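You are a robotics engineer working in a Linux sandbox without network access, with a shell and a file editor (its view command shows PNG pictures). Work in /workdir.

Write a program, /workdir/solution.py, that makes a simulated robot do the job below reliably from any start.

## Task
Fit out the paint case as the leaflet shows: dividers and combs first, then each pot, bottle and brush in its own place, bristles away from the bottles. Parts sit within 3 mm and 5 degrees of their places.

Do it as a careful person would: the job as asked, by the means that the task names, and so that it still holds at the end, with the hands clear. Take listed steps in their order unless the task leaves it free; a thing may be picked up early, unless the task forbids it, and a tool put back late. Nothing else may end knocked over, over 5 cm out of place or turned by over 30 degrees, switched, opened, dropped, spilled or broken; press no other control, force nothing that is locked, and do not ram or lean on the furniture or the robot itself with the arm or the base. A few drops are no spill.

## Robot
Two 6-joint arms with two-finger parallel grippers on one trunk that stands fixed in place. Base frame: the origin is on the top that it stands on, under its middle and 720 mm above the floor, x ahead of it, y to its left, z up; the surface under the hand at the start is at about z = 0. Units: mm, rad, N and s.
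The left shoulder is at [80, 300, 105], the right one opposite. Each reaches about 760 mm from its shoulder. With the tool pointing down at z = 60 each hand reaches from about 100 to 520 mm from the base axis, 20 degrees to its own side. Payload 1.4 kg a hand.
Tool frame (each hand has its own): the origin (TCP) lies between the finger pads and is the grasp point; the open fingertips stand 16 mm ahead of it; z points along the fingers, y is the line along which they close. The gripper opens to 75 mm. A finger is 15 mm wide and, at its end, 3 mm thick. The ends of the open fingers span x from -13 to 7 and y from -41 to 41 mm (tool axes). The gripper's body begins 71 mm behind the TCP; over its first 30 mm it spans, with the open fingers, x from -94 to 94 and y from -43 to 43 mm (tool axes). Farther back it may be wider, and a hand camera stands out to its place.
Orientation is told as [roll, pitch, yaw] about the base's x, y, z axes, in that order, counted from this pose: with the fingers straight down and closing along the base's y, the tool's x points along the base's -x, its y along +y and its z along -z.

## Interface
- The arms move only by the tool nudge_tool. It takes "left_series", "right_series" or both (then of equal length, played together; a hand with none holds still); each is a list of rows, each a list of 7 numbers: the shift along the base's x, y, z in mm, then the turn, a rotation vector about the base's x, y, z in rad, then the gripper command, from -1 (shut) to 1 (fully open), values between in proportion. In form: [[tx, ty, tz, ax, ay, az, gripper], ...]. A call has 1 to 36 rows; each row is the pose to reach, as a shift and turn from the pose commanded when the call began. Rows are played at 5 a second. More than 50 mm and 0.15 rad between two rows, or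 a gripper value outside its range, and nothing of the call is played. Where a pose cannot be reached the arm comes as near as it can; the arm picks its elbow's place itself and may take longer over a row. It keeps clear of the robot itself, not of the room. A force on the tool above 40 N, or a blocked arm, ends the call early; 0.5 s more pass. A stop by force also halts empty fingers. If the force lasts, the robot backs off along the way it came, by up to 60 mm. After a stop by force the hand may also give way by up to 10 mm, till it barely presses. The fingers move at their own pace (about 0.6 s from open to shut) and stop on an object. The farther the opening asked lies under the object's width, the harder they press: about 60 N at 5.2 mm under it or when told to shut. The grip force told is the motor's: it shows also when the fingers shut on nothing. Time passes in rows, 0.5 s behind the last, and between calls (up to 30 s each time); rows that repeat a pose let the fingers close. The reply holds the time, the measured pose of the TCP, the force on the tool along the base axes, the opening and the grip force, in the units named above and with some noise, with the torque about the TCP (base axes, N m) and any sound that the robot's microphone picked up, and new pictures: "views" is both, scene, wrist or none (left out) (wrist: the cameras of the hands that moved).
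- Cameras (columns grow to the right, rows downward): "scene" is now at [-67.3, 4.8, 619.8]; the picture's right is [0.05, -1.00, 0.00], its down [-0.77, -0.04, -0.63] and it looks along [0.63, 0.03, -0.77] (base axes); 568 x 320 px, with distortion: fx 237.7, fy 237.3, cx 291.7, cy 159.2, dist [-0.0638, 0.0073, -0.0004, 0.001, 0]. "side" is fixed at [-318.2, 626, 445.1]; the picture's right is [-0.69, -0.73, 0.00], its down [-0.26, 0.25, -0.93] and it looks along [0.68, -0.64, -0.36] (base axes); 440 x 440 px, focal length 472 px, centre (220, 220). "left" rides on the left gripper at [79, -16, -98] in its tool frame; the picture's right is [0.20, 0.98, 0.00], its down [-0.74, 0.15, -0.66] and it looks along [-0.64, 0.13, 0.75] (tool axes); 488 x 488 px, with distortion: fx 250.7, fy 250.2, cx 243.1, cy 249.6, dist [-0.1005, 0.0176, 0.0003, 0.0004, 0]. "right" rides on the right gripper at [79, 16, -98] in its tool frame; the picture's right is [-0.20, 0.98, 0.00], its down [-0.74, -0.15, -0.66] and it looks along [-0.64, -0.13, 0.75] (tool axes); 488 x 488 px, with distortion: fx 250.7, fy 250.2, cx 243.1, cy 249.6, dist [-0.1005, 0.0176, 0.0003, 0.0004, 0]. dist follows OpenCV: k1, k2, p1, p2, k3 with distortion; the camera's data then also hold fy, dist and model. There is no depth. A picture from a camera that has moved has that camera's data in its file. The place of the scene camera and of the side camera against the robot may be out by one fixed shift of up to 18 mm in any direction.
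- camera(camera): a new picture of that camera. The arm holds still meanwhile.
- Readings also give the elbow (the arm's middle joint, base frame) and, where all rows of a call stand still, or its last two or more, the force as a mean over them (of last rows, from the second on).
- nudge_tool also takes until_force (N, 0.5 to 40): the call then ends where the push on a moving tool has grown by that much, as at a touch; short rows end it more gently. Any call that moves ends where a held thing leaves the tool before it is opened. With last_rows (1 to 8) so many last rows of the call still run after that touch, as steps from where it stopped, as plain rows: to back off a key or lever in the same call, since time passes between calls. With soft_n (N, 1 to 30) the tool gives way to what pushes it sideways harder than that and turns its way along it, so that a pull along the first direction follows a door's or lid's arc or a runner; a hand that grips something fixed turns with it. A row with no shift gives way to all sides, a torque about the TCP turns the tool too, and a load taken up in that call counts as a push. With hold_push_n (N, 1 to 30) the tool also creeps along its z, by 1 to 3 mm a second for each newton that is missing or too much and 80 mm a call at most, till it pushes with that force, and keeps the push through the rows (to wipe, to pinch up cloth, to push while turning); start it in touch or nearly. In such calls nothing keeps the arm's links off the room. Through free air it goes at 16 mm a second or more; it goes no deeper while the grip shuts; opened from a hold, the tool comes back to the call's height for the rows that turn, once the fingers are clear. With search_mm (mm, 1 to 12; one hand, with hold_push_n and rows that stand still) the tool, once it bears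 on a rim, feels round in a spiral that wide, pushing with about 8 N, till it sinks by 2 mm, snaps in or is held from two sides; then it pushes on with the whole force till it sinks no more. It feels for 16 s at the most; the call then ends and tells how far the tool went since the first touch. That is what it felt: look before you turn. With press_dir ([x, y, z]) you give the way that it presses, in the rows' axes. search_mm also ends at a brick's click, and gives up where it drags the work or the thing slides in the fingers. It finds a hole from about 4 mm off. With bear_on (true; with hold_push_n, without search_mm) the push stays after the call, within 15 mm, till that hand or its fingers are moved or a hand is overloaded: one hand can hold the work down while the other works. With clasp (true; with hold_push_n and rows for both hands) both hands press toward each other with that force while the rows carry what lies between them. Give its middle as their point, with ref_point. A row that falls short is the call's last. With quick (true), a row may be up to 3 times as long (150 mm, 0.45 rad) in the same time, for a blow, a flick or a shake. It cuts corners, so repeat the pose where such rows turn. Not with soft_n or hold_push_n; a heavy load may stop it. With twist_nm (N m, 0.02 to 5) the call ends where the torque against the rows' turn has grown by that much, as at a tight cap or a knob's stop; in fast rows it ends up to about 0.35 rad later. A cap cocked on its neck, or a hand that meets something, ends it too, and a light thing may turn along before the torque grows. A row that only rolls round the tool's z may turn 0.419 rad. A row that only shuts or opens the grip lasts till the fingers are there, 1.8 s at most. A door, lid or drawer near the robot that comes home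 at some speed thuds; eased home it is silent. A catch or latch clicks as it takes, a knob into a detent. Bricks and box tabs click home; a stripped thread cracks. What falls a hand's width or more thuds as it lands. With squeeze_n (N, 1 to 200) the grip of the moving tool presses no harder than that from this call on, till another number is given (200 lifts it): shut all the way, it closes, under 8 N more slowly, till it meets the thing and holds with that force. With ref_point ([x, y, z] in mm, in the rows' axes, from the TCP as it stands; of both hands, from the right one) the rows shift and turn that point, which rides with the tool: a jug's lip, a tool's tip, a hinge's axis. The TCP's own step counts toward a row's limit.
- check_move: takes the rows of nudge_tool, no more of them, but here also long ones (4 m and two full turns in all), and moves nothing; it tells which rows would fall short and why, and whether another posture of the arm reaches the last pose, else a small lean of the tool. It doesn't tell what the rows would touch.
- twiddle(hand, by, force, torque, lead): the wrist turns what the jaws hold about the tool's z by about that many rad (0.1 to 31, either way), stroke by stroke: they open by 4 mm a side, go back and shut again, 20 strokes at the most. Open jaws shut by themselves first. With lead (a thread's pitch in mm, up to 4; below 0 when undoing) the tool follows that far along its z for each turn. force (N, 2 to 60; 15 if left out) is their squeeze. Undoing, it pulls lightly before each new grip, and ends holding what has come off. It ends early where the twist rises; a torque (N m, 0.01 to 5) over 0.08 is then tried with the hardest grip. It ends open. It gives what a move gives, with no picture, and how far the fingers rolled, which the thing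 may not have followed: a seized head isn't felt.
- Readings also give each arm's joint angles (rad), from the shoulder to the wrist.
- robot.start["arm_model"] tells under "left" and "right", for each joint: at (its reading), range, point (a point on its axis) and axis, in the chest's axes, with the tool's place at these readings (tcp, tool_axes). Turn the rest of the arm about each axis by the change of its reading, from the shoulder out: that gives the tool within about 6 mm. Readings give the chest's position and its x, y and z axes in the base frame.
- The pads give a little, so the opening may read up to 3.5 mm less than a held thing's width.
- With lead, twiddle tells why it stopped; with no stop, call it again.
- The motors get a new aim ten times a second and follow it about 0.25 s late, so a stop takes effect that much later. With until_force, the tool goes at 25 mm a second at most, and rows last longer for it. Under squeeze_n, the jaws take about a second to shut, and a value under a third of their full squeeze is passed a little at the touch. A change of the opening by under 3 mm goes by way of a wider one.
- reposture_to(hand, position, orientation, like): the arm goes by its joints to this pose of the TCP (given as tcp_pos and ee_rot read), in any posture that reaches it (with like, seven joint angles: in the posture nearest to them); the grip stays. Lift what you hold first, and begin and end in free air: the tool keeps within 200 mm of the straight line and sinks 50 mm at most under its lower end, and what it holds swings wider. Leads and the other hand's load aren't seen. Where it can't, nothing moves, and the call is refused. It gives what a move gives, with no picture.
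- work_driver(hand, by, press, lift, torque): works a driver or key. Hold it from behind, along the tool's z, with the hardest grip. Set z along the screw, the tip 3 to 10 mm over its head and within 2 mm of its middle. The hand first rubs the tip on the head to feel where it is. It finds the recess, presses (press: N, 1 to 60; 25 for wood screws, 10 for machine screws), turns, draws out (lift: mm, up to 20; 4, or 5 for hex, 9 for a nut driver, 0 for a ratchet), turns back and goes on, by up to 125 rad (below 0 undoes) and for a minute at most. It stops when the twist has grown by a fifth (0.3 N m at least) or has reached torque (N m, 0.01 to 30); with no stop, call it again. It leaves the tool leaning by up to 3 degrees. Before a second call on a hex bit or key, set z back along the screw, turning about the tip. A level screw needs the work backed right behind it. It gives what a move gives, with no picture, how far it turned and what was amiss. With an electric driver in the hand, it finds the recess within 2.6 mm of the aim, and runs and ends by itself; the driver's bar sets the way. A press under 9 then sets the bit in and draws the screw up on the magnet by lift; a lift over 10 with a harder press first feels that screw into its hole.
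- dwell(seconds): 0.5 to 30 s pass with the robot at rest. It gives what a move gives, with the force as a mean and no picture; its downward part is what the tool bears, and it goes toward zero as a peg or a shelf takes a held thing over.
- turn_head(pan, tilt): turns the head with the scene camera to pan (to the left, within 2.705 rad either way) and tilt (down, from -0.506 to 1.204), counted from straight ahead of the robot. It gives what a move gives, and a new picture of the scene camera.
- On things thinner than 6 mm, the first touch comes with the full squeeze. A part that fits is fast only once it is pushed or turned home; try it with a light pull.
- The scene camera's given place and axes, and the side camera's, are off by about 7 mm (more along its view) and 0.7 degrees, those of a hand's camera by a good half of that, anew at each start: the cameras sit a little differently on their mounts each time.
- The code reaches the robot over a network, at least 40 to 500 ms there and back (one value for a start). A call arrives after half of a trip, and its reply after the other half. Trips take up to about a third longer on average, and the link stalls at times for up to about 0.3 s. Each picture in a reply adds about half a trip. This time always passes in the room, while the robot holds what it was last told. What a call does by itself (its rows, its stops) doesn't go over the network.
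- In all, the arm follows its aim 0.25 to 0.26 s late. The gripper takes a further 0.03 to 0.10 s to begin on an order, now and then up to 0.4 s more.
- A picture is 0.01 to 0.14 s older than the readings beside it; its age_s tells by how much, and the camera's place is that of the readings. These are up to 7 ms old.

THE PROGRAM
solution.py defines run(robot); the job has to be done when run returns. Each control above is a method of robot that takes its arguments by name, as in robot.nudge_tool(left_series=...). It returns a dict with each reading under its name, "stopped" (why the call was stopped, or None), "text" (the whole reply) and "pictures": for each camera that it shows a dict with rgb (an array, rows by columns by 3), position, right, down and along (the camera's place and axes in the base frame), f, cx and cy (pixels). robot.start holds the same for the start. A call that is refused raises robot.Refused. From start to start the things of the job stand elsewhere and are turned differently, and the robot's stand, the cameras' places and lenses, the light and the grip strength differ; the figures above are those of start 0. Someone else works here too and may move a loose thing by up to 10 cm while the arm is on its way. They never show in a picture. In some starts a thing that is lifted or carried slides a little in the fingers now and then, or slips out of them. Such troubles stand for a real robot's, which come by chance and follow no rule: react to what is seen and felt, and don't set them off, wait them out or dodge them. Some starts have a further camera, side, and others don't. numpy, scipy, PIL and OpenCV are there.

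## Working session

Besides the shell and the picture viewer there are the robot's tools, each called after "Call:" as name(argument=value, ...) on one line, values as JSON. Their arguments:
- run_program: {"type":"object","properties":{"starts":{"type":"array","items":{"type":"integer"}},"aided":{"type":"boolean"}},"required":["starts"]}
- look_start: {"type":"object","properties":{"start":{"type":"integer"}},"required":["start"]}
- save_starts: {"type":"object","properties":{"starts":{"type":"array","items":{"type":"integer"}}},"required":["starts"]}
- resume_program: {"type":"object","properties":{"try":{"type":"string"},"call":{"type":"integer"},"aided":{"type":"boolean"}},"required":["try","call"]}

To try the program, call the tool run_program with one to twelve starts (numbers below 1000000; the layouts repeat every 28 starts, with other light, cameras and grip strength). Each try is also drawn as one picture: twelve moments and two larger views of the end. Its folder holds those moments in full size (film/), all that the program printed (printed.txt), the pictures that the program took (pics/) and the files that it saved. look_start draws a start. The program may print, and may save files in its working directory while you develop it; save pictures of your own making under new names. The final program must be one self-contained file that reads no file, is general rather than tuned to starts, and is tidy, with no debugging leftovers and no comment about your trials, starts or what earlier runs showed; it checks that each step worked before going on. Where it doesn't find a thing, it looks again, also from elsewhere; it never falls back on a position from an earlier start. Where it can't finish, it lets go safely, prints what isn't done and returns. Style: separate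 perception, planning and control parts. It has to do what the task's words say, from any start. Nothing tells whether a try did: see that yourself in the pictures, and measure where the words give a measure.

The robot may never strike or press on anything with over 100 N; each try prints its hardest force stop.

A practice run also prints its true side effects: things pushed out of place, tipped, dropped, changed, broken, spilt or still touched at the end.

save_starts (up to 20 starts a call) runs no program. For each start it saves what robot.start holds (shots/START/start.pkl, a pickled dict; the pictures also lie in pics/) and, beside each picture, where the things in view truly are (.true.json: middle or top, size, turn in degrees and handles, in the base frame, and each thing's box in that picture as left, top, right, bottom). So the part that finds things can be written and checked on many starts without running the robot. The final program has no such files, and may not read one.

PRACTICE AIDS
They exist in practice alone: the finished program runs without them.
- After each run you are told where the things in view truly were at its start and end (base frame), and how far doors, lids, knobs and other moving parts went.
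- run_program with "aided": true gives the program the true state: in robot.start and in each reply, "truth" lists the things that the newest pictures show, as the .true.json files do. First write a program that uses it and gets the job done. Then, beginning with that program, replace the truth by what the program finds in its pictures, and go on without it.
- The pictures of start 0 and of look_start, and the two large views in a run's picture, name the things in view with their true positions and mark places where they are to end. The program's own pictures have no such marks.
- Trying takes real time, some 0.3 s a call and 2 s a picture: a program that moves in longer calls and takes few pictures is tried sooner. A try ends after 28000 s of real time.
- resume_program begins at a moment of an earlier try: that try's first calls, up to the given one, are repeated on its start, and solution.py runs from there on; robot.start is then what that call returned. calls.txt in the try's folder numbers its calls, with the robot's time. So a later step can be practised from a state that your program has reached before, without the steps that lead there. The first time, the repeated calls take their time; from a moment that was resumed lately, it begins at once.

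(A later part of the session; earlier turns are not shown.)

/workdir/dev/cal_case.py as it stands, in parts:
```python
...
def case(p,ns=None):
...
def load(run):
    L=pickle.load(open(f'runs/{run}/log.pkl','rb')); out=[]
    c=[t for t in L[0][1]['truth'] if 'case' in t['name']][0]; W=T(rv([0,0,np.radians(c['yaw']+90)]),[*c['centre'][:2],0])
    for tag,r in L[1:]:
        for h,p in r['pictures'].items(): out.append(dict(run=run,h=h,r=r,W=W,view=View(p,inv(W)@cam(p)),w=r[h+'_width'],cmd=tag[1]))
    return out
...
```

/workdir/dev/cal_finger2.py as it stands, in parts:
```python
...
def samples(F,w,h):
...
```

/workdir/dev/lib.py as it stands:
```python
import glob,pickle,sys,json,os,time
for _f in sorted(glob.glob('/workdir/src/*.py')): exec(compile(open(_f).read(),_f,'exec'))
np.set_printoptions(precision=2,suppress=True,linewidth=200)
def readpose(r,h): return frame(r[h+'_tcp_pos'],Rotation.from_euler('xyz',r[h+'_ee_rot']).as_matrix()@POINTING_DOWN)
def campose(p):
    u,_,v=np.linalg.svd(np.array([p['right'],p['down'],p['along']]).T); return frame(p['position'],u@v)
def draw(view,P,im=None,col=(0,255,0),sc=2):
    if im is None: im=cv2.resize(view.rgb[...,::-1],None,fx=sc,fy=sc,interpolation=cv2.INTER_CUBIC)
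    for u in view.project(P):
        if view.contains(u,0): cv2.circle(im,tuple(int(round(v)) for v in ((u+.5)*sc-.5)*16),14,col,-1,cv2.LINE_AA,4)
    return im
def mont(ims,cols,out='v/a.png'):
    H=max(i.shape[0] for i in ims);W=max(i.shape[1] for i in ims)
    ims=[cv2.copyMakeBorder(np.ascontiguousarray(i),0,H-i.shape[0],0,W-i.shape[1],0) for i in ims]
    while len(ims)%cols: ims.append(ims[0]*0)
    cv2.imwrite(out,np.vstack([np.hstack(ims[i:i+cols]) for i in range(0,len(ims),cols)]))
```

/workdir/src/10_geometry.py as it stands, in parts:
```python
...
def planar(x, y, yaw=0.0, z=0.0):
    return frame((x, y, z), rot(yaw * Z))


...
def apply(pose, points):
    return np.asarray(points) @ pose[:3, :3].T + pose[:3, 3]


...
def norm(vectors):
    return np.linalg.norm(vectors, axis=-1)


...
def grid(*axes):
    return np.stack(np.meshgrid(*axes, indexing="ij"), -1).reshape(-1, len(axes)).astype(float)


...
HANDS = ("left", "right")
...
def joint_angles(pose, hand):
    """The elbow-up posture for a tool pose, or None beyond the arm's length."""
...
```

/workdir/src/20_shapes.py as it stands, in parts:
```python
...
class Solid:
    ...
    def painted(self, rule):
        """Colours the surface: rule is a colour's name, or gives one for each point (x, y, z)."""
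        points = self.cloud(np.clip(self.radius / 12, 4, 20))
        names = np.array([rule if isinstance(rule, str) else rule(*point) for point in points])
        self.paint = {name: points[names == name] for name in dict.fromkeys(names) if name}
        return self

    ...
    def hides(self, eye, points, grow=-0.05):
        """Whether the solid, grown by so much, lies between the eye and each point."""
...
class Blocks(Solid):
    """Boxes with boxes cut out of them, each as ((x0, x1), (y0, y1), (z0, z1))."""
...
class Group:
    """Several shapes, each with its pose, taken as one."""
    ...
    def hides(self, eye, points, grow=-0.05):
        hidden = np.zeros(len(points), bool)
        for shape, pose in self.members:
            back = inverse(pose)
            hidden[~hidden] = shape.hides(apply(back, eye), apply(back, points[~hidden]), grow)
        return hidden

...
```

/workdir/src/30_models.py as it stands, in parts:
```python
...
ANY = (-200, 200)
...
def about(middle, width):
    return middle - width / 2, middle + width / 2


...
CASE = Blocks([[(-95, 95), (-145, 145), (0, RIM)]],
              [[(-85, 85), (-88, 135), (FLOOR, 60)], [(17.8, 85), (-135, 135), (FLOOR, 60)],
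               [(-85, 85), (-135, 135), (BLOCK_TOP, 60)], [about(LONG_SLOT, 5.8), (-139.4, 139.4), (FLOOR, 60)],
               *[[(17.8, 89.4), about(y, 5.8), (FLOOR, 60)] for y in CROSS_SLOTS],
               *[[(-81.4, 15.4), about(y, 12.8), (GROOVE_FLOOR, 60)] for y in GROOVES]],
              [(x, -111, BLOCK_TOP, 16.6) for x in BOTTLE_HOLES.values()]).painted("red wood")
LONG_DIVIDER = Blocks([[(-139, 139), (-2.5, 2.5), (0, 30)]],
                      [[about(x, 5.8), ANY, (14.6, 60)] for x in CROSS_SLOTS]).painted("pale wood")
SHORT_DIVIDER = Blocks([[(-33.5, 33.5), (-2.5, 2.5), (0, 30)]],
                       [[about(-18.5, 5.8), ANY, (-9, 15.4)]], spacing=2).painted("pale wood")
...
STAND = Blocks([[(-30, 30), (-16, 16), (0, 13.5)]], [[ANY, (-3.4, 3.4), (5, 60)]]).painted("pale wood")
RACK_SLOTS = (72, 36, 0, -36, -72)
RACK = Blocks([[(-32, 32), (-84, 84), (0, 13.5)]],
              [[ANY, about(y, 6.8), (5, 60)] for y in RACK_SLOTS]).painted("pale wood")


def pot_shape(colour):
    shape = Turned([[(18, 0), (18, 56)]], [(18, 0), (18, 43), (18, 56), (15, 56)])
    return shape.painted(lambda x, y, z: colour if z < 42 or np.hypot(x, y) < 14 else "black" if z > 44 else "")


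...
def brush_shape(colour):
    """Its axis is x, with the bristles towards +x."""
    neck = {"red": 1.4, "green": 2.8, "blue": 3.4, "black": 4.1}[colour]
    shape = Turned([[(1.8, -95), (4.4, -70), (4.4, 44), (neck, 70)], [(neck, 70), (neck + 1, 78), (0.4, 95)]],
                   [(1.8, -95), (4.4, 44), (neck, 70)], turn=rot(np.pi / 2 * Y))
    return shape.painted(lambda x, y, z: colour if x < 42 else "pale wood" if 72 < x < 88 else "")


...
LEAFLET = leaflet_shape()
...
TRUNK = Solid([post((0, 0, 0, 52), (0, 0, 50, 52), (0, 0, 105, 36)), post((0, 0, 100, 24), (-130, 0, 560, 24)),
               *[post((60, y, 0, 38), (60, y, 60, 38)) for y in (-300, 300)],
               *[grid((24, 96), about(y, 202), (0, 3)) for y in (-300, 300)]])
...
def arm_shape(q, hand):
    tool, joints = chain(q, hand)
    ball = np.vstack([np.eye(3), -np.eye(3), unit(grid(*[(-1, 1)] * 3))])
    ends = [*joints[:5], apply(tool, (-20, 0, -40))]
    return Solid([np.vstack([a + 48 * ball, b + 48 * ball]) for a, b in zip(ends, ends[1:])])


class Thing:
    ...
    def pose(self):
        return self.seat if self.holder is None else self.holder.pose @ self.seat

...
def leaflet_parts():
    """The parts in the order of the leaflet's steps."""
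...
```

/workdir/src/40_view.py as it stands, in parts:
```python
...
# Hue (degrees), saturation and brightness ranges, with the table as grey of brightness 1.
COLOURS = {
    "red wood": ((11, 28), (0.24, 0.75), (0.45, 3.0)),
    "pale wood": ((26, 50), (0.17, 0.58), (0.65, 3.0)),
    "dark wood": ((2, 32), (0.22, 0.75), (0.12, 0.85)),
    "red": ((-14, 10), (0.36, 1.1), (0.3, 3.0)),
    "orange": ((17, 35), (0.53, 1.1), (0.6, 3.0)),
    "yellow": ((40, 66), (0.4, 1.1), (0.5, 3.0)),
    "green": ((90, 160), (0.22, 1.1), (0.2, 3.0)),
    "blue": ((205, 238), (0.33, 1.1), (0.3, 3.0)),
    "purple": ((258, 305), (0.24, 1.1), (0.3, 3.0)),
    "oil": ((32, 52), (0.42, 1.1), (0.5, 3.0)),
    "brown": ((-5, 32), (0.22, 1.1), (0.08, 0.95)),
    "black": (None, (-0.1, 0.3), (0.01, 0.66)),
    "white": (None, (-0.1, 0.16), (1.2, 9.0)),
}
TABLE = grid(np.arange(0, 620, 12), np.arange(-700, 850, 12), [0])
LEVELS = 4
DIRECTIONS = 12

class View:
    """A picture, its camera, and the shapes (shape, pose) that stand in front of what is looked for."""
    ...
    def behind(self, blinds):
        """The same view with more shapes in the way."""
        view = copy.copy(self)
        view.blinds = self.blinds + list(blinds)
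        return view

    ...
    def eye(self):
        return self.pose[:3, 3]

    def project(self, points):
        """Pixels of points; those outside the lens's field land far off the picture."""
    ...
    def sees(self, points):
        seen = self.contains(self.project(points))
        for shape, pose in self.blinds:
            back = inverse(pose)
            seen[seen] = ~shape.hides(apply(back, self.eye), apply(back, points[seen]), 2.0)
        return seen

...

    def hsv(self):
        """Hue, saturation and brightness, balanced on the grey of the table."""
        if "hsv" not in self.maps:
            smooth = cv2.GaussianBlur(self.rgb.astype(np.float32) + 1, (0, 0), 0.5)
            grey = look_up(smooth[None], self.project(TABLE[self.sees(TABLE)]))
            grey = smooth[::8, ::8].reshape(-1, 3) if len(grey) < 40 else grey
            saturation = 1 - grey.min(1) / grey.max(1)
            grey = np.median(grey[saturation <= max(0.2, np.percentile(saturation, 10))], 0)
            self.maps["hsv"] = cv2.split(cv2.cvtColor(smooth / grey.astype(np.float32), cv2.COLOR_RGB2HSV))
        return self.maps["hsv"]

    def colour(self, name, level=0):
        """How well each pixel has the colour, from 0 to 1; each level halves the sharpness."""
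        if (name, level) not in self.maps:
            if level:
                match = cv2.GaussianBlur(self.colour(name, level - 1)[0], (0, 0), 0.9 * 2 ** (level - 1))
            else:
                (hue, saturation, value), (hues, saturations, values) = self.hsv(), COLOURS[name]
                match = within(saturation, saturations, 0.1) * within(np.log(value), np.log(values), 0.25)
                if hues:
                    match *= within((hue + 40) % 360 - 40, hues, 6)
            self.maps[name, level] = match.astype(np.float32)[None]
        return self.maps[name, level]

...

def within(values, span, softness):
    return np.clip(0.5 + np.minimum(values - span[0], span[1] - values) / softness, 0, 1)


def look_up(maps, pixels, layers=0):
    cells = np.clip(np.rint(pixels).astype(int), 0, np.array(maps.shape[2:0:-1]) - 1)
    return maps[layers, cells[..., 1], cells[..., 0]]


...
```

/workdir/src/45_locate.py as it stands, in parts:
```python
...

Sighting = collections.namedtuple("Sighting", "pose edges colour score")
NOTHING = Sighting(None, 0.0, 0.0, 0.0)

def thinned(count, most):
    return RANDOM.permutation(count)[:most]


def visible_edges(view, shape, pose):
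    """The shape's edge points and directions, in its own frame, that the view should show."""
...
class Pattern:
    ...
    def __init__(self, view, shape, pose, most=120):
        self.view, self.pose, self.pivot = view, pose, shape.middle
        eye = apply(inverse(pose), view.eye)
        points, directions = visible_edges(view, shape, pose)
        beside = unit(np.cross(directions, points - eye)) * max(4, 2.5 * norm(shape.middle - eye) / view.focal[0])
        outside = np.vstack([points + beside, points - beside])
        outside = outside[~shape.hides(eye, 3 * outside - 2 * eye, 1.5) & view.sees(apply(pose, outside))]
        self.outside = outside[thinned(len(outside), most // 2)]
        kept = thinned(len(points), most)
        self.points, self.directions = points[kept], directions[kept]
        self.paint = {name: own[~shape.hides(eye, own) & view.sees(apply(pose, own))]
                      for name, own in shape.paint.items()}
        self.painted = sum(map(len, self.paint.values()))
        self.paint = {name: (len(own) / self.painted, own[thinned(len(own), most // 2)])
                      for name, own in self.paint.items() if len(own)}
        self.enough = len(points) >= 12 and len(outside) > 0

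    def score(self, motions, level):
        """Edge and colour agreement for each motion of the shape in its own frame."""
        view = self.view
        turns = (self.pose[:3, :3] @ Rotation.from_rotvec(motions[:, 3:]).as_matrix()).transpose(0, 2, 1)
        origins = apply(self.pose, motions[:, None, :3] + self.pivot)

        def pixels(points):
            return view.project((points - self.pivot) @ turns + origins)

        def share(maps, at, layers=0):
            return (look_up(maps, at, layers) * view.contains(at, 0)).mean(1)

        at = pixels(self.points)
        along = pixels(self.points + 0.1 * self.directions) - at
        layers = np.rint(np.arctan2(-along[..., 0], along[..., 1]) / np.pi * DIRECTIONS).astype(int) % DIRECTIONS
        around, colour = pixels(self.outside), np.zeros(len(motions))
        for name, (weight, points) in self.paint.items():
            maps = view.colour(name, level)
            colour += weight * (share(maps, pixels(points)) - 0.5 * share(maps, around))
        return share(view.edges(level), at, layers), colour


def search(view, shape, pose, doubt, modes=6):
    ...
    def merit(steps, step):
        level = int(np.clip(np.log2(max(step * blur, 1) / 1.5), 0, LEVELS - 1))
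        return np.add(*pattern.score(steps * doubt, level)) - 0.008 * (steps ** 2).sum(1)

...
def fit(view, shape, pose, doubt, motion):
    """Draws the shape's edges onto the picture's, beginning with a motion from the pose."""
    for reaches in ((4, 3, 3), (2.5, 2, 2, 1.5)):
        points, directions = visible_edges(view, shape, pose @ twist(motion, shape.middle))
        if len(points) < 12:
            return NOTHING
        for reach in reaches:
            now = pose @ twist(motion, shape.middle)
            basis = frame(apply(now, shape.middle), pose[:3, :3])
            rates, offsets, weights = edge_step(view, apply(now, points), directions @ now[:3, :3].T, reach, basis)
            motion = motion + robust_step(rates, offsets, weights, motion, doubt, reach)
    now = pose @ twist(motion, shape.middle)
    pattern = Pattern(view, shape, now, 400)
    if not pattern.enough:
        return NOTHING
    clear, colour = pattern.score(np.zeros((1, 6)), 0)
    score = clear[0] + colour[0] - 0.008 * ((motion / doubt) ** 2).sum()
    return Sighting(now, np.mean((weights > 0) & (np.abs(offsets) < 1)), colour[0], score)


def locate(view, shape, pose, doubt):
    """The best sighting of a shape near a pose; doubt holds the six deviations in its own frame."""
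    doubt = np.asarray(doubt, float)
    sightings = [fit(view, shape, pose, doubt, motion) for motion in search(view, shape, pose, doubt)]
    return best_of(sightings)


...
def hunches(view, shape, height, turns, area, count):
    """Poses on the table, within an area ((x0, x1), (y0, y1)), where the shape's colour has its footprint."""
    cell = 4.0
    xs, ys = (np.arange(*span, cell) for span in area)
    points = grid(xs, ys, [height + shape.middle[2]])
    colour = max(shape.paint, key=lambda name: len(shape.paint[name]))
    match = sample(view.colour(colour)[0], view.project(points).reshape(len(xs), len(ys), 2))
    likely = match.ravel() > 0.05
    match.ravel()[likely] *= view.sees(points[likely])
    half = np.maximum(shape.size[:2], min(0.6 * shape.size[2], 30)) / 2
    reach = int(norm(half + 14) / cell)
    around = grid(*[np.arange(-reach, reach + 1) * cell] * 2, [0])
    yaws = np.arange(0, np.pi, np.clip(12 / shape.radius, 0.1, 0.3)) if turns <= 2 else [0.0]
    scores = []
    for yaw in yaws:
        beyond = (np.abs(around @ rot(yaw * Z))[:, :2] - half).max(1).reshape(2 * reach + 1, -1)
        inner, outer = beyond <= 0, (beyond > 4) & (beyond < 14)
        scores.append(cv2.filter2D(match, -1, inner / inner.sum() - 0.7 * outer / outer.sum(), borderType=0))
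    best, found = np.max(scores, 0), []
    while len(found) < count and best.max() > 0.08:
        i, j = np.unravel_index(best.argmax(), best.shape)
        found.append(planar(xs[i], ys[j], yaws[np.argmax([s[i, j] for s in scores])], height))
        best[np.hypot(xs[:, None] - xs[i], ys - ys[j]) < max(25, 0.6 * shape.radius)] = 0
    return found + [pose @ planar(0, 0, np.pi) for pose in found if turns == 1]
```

View /workdir/v/a.png

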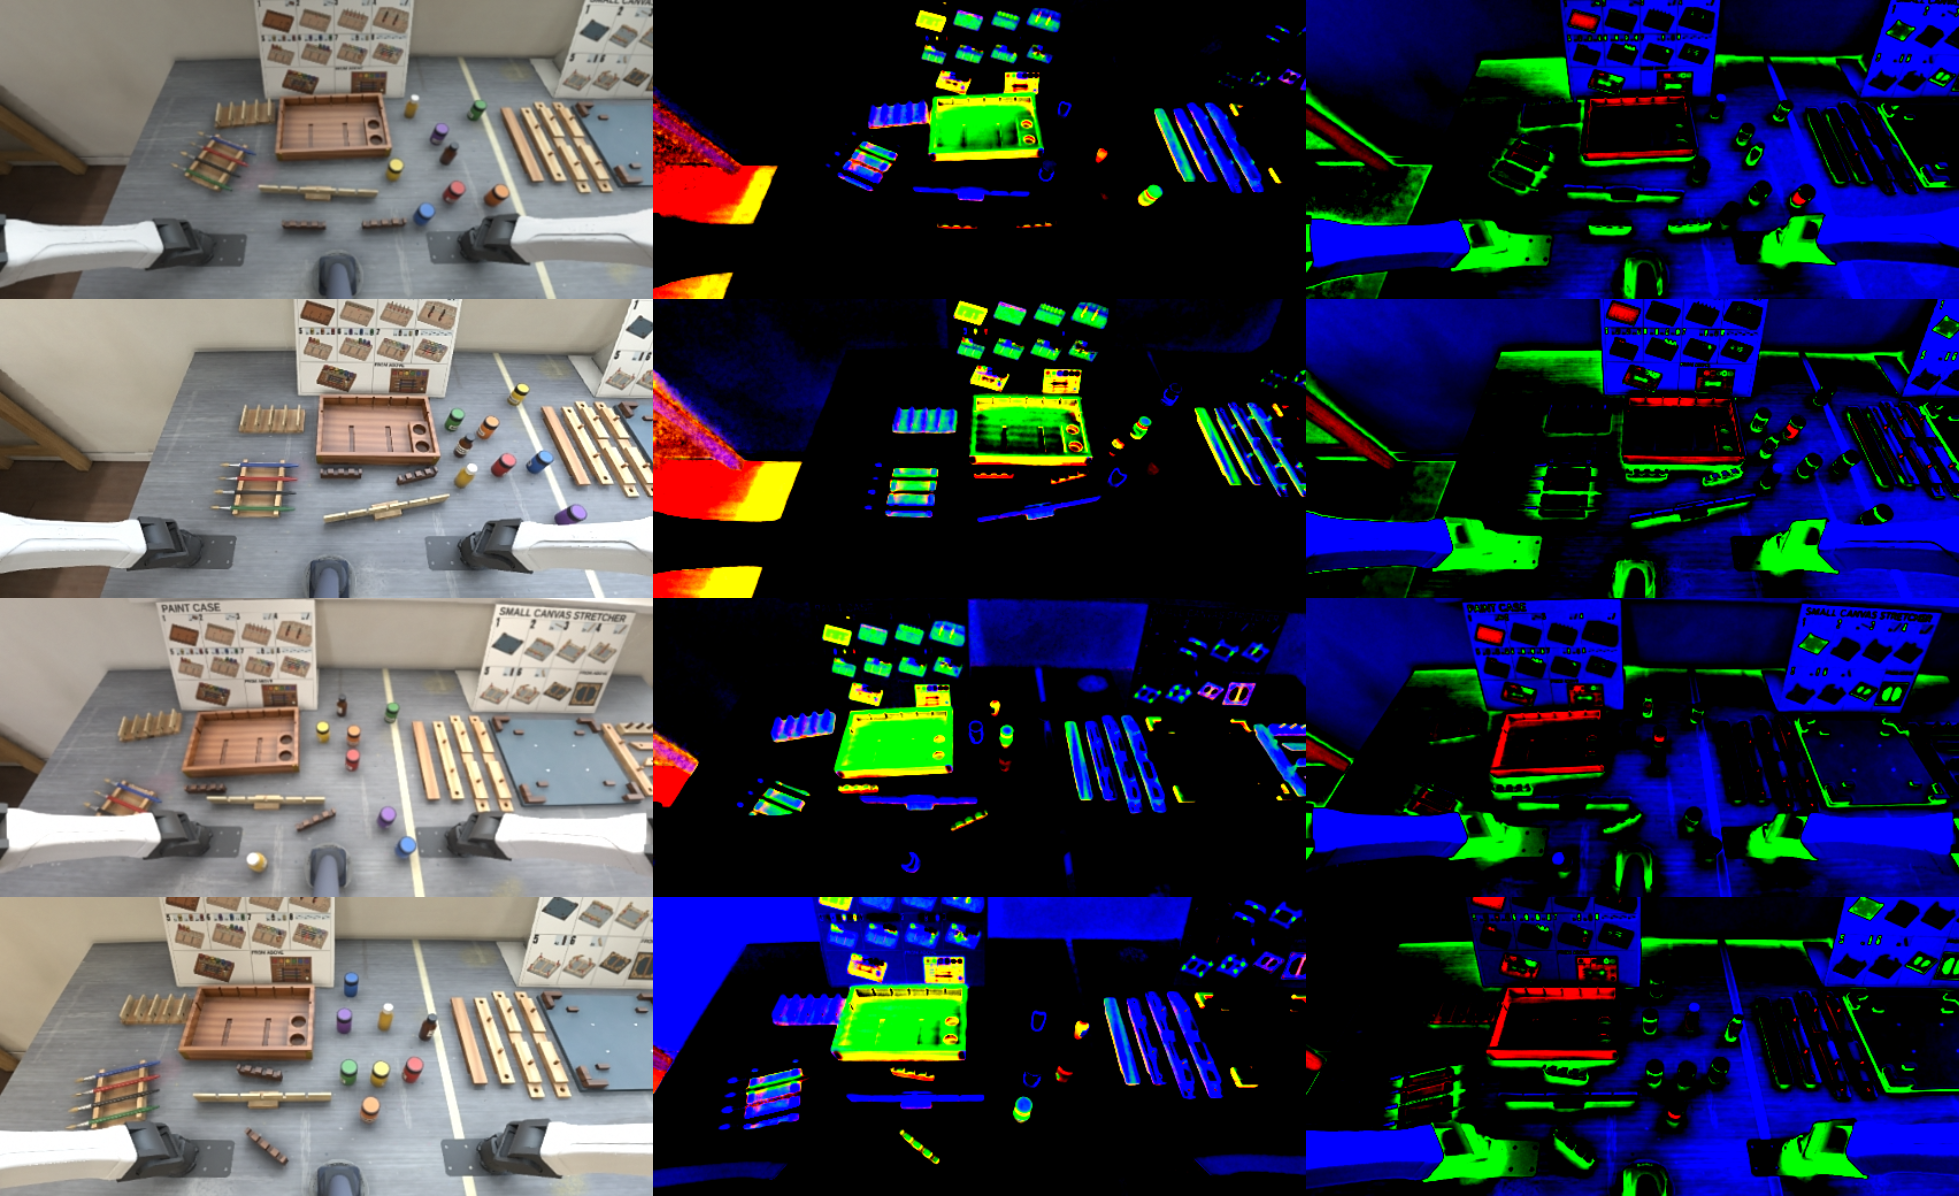

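```bash
cd /workdir && python - <<'E'
s=open('src/40_view.py').read()
a=s.index('COLOURS = {'); b=s.index('TABLE = grid')
s=s[:a]+'''COLOURS = {
    "red wood": ((9, 28), (0.15, 0.8), (0.35, 3.0)),
    "pale wood": ((25, 50), (0.19, 0.6), (0.6, 3.0)),
    "wood": ((16, 45), (0.2, 0.7), (0.5, 3.0)),
    "dark wood": ((-8, 34), (0.11, 0.75), (0.12, 0.9)),
    "red": ((-16, 10), (0.28, 1.1), (0.25, 3.0)),
    "orange": ((17, 35), (0.4, 1.1), (0.5, 3.0)),
    "yellow": ((40, 66), (0.32, 1.1), (0.4, 3.0)),
    "green": ((85, 165), (0.18, 1.1), (0.2, 3.0)),
    "blue": ((205, 245), (0.26, 1.1), (0.25, 3.0)),
    "purple": ((258, 305), (0.2, 1.1), (0.25, 3.0)),
    "oil": ((32, 52), (0.33, 1.1), (0.45, 3.0)),
    "brown": ((-8, 34), (0.11, 1.1), (0.08, 0.9)),
    "black": (None, (-0.1, 0.3), (0.01, 0.66)),
    "white": (None, (-0.1, 0.24), (1.22, 9.0)),
    "grey": (None, (-0.1, 0.11), (0.62, 1.3)),
}
'''+s[b:]
a=s.index('    def hsv(self)'); b=s.index('    def colour(self')
s=s[:a]+'''    def hsv(self):
        """Hue, saturation and brightness, balanced on the table's grey as it is lit around each pixel."""
        if "hsv" not in self.maps:
            smooth = cv2.GaussianBlur(self.rgb.astype(np.float32) + 1, (0, 0), 0.5)
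            pixels = self.project(TABLE[self.sees(TABLE)])
            grey = look_up(smooth[None], pixels)
            plain = grey.min(1) > 0.8 * grey.max(1)
            pixels, grey = pixels[plain], grey[plain]
            if len(grey) < 40:
                light = np.float32(125)
            else:
                cast = np.median(grey / grey.mean(1)[:, None], 0)
                light = (lighting(pixels, grey.mean(1), self.size)[..., None] * cast).astype(np.float32)
            self.maps["hsv"] = cv2.split(cv2.cvtColor(smooth / light, cv2.COLOR_RGB2HSV))
        return self.maps["hsv"]

'''+s[b:]
s=s.replace('''def within(values''','''def lighting(pixels, brightness, size):
    """A smooth brightness over the whole picture that fits most of the samples."""
    def terms(at):
        x, y = (2 * at / size - 1).T
        return np.c_[np.ones(len(x)), x, y, x * x, x * y, y * y]

    known, level = terms(pixels), np.log(brightness / np.median(brightness))
    fitted, stiffness = np.zeros(6), np.diag([0, 1, 1, 2, 2, 2])
    for _ in range(8):
        trust = 1 / (1 + ((level - known @ fitted) / 0.15) ** 2) ** 2
        fitted = np.linalg.solve((known.T * trust) @ known + stiffness, (known.T * trust) @ level)
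    coarse = terms(grid(*[np.linspace(0, side, 24) for side in size])) @ fitted
    coarse = np.clip(coarse, *np.percentile(known @ fitted, (1, 99))).reshape(24, 24).T
    return cv2.resize(np.exp(coarse), tuple(size)) * np.median(brightness)


def within(values''')
open('src/40_view.py','w').write(s)
s=open('src/45_locate.py').read()
s=s.replace('''        return share(view.edges(level), at, layers), colour
''','''        return share(view.edges(level), at, layers), colour, 0.3 * share(view.colour("grey", level), around)
''').replace('"""Edge and colour agreement for each','"""Agreement of edges, of colours, and of the table around, for each')
s=s.replace("return np.add(*pattern.score(steps * doubt, level))","return sum(pattern.score(steps * doubt, level))")
s=s.replace('''    clear, colour = pattern.score(np.zeros((1, 6)), 0)
    score = clear[0] + colour[0] - 0.008 * ((motion / doubt) ** 2).sum()
    return Sighting(now, np.mean((weights > 0) & (np.abs(offsets) < 1)), colour[0], score)''','''    clear, colour, alone = np.ravel(pattern.score(np.zeros((1, 6)), 0))
    edges = np.mean((weights > 0) & (np.abs(offsets) < 1))
    score = clear + 0.5 * edges + colour + alone - 0.008 * ((motion / doubt) ** 2).sum()
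    return Sighting(now, edges, colour, score, pattern.shown)''')
s=s.replace('"pose edges colour score")\nNOTHING = Sighting(None, 0.0, 0.0, 0.0)','"pose edges colour score shown")\nNOTHING = Sighting(None, 0.0, 0.0, 0.0, 0.0)')
s=s.replace('''        self.paint = {name: own[~shape.hides(eye, own) & view.sees(apply(pose, own))]
                      for name, own in shape.paint.items()}
        self.painted = sum(map(len, self.paint.values()))
        self.paint = {name: (len(own) / self.painted, own[thinned(len(own), most // 2)])
                      for name, own in self.paint.items() if len(own)}
''','''        facing = {name: own[~shape.hides(eye, own)] for name, own in shape.paint.items()}
        seen = {name: own[view.sees(apply(pose, own))] for name, own in facing.items()}
        total = sum(map(len, seen.values()))
        self.shown = total / max(1, sum(map(len, facing.values())))
        self.paint = {name: (len(own) / total, own[thinned(len(own), most // 2)])
                      for name, own in seen.items() if len(own)}
''')
s=s.replace("half = np.maximum(shape.size[:2], min(0.6 * shape.size[2], 30)) / 2\n    reach = int(norm(half + 14) / cell)","half, smear = np.maximum(shape.size[:2], min(0.6 * shape.size[2], 30)) / 2, 4 + 0.3 * shape.size[2]\n    reach = int(norm(half + smear + 12) / cell)")
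s=s.replace("(beyond > 4) & (beyond < 14)","(beyond > smear) & (beyond < smear + 12)")
s=s.replace('''    while len(found) < count and best.max() > 0.08:''','''    least = max(0.06, 0.4 * best.max())
    while len(found) < count and best.max() > least:''')
open('src/45_locate.py','w').write(s)
s=open('src/30_models.py').read()
s=s.replace('''

def pot_shape''','''BRUSH_RACK = Blocks([[(-58.3, 41.5), (-68, 68), (0, 5)], *[[about(x, 10), (-68, 68), (0, 20)] for x in (-53.3, 36.5)]],
                    [[ANY, about(y, 10), (15.6, 60)] for y in (-54, -18, 18, 54)]).painted("wood")


def pot_shape''').replace('for y in RACK_SLOTS]).painted("pale wood")\nBRUSH','for y in RACK_SLOTS]).painted("wood")\nBRUSH')
open('src/30_models.py','w').write(s)
E
cat > dev/t.py <<'E'
exec(open('dev/lib.py').read())
I=np.eye(4); ims=[]
AREA=((-20,620),(-650,900))
for s in [int(a) for a in sys.argv[1:]]:
    L=pickle.load(open(glob.glob(f'runs/009_start{s}/log.pkl')[0],'rb')); p=L[2]['pictures']['scene']
    bl=[(arm_shape(joint_angles(readpose(L[2],h),h),h),I) for h in HANDS]+[(TRUNK,I)]
    v=View(p,campose(p),bl); v0=View(p,campose(p)); im=None; t0=time.time(); out=[]
    plain=brush_shape('red'); plain.paint={}
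    items=[('case',CASE,1,0,2),('leaflet',LEAFLET,1,0,0),('rack',Group([(RACK,I)]+[(SHORT_DIVIDER,planar(0,y,0,5)) for y in RACK_SLOTS]),2,0,5),('long',Group([(STAND,I),(LONG_DIVIDER,planar(0,0,0,5))]),2,0,6),
      ('brack',Group([(BRUSH_RACK,I)]+[(plain,planar(0,y,0,20)) for y in (-54,-18,18,54)]),1,0,4)]
    P=leaflet_parts()
    items+=[(p.name,p.shape,len(p.symmetries),p.rest,4) for k in ('pot','comb','bottle') for p in P if p.kind==k]
    for name,shape,turns,z,n in items:
        if name=='leaflet':
            S=[locate(v,shape,case@planar(135,y),(20,30,3,.003,.02,.06)) for y in (0,-60)]
        else: S=[locate(v,shape,g,(7,7,5 if name=='case' else .1,.001,.001,.1 if turns<3 else .001)) for g in hunches(v,shape,z,turns,AREA,n)]
        S=sorted([x for x in S if x.pose is not None],key=lambda x:-x.score)
        if not S: out.append(name+' none'); continue
        b=S[0]; o=[x for x in S if norm(x.pose[:3,3]-b.pose[:3,3])>20 or (turns==1 and x.pose[:3,0]@b.pose[:3,0]<0)]
        if name=='case': case=b.pose
        out.append('%s %.2f/%.2f/%.2f|%.2f'%(name.split()[0],b.edges,b.colour,b.score,o[0].score if o else 0)+(' s%.1f'%b.shown if b.shown<.8 else ''))
        im=draw(v,apply(b.pose,visible_edges(v,shape,b.pose)[0][::2]),im,sc=1.15); v=v.behind([(shape,b.pose)])
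    print(s,'%.1fs'%(time.time()-t0),'; '.join(out)); ims.append(im)
mont(ims,3)
E
python dev/t.py 0 1 2 3 4 5 6 7 8 10 11
```

```text
0 18.7s case 0.92/0.88/1.94|1.77; leaflet 0.94/0.43/1.60|0.00; rack 0.79/0.87/1.78|1.49; long 0.87/0.78/1.83|1.38; brack 0.62/0.57/1.08|1.05 s0.3; red 0.96/0.37/1.63|0.00; orange 0.70/0.37/0.88|0.87 s0.7; yellow 0.80/0.45/1.70|0.00; green 0.94/0.45/1.60|0.00; blue 0.86/0.46/1.63|0.00; purple 0.88/0.36/1.57|0.00; comb 0.28/0.69/1.07|1.00; comb 0.73/0.35/1.00|1.00; brown 0.69/0.53/1.58|1.16; oil 0.85/0.56/1.79|0.91
1 18.3s case 0.89/0.87/1.86|1.71; leaflet 0.87/0.47/1.56|0.00; rack 0.73/0.88/1.63|1.44; long 0.53/0.71/1.50|1.50; brack 0.90/0.81/1.71|1.23; red 0.76/0.48/1.66|0.00; orange 0.59/0.54/1.04|0.88; yellow 0.77/0.47/1.71|0.00; green 0.93/0.61/1.87|0.00; blue 0.84/0.50/1.72|1.19; purple 0.96/0.44/1.61|0.00; comb 0.84/0.84/1.66|1.64; comb 0.75/0.64/1.64|1.47; brown 0.65/0.38/0.87|0.83; oil 0.68/0.43/1.45|0.90
2 18.4s case 0.92/0.87/1.88|1.71; leaflet 0.89/0.45/1.55|0.00; rack 0.81/0.91/1.80|0.77; long 0.67/0.69/1.57|1.49; brack 0.55/0.50/1.20|1.09; red 0.98/0.55/1.93|0.00; orange 0.65/0.59/1.11|0.92; yellow 0.84/0.45/1.74|0.00; green 0.91/0.67/1.92|0.00; blue 0.98/0.60/1.93|0.00; purple 0.89/0.64/1.89|1.08; comb 0.85/0.87/1.77|1.44; comb 0.79/0.51/1.32|1.11; brown 0.60/0.43/0.88|0.74 s0.6; oil 0.93/0.63/1.78|0.82
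3 19.3s case 0.94/0.91/2.03|1.81; leaflet 0.92/0.49/1.67|0.00; rack 0.83/0.94/1.96|1.50; long 0.89/0.76/1.86|1.25; brack 0.38/0.80/1.16|1.13; red 0.93/0.55/1.81|0.00; orange 0.61/0.44/0.96|0.86; yellow 0.89/0.42/1.68|0.96; green 0.95/0.52/1.82|0.00; blue 0.91/0.59/1.81|0.00; purple 0.92/0.60/1.76|0.70 s0.3; comb 0.74/0.36/1.02|0.98; comb 0.73/0.59/1.14|1.00 s0.7; brown 0.76/0.51/1.00|0.86; oil 1.00/0.56/1.85|1.23
4 17.4s case 0.92/0.92/1.97|1.82; leaflet 0.85/0.37/1.47|0.00; rack 0.78/0.93/1.83|1.42; long 0.82/0.80/1.84|1.37; brack 0.57/0.73/1.27|1.22 s0.2; red 0.89/0.36/1.58|1.20; orange 0.62/0.54/1.07|0.96; yellow 0.75/0.38/1.56|0.00; green 0.96/0.35/1.48|1.10; blue 0.88/0.40/1.50|0.00; purple 0.87/0.44/1.62|0.00; comb 0.76/0.92/1.75|0.97; comb 0.27/0.66/1.04|0.99 s0.8; brown 0.74/0.49/1.01|0.82 s0.6; oil 0.62/0.36/1.24|0.89
5 15.7s case 0.95/0.85/1.76|1.53; leaflet 0.84/0.47/1.51|0.00; rack 0.85/0.90/1.80|1.28; long 0.49/0.77/1.51|1.50; brack 0.91/0.89/1.84|1.47 s0.8; red 0.83/0.39/1.58|0.00; orange 0.95/0.50/1.83|0.82; yellow 0.92/0.36/1.69|0.00; green 0.97/0.75/2.07|0.00; blue 0.93/0.54/1.86|0.00; purple 0.87/0.42/1.61|0.00; comb 0.87/0.89/1.76|1.03; comb 0.66/0.35/1.00|0.98; brown 0.99/0.49/1.64|1.04; oil 0.68/0.34/0.87|0.84 s0.6
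6 15.7s case 0.94/0.89/1.89|1.70; leaflet 0.89/0.44/1.54|0.00; rack 0.79/0.93/1.80|1.36; long 0.86/0.88/1.96|1.47; brack 0.58/0.45/1.16|1.13; red 0.83/0.43/1.66|0.00; orange 0.56/0.56/1.04|0.86; yellow 0.92/0.35/1.67|0.98; green 0.97/0.72/1.93|0.00; blue 0.99/0.59/1.89|0.00; purple 0.91/0.57/1.79|1.17; comb 0.92/0.82/1.83|1.72; comb 0.90/0.71/1.72|1.38; brown 1.00/0.58/1.89|0.75; oil 0.96/0.59/1.77|0.95
7 19.9s case 0.91/0.89/1.88|1.71; leaflet 0.80/0.53/1.66|0.00; rack 0.87/0.89/1.81|0.75; long 0.54/0.64/1.42|1.37; brack 0.13/0.46/0.56|0.56 s0.7; red 0.99/0.50/1.86|0.72; orange 0.61/0.35/0.88|0.73 s0.6; yellow 0.93/0.32/1.64|0.87; green 0.98/0.54/1.85|0.00; blue 0.90/0.63/1.94|0.00; purple 0.95/0.63/1.95|0.00; comb 0.84/0.77/1.64|1.31; comb 0.94/0.81/1.74|1.15; brown 0.98/0.46/1.65|0.94; oil 0.96/0.63/1.95|0.88
8 19.0s case 0.93/0.91/2.00|1.80; leaflet 0.77/0.47/1.45|0.00 s0.8; rack 0.74/0.93/1.76|1.38; long 0.83/0.81/1.86|1.39; brack 0.91/0.85/1.77|1.49; red 0.90/0.46/1.72|0.00; orange 0.76/0.30/1.47|1.23; yellow 0.90/0.49/1.70|0.00; green 0.93/0.56/1.81|0.00; blue 0.87/0.53/1.80|0.00; purple 0.96/0.60/1.86|0.00; comb 0.86/0.73/1.68|1.07; comb 0.54/0.74/1.24|1.07 s0.5; brown 0.68/0.32/0.91|0.82 s0.8; oil 0.92/0.58/1.81|1.38
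10 19.4s case 0.95/0.95/1.99|1.74; leaflet 0.91/0.46/1.72|0.00 s0.7; rack 0.82/0.88/1.74|1.44; long 0.87/0.82/1.87|1.26; brack 0.85/0.85/1.75|1.33; red 0.97/0.64/1.96|0.65; orange 0.90/0.55/1.73|1.07; yellow 0.95/0.55/1.89|0.00; green 0.94/0.77/1.98|0.00; blue 0.84/0.59/1.69|0.00; purple 0.95/0.60/1.81|0.00; comb 0.71/0.50/1.31|1.28; comb 0.72/0.54/1.28|1.08 s0.7; brown 0.93/0.51/1.59|0.88 s0.8; oil 0.96/0.60/1.81|1.44
11 18.3s case 0.96/0.93/2.01|1.78; leaflet 1.00/0.42/1.54|0.00; rack 0.88/0.89/1.82|0.73; long 0.53/0.46/1.25|0.67; brack 0.35/0.49/0.76|0.74; red 0.95/0.60/1.84|0.00; orange 0.61/0.60/1.12|0.80; yellow 0.80/0.38/1.61|0.00; green 0.96/0.56/1.83|0.00; blue 0.95/0.52/1.76|1.18; purple 0.92/0.60/1.84|0.00; comb 0.92/0.70/1.71|1.70; comb 0.86/0.74/1.72|1.05; brown 0.59/0.43/1.32|0.92; oil 0.94/0.37/1.46|0.84
```

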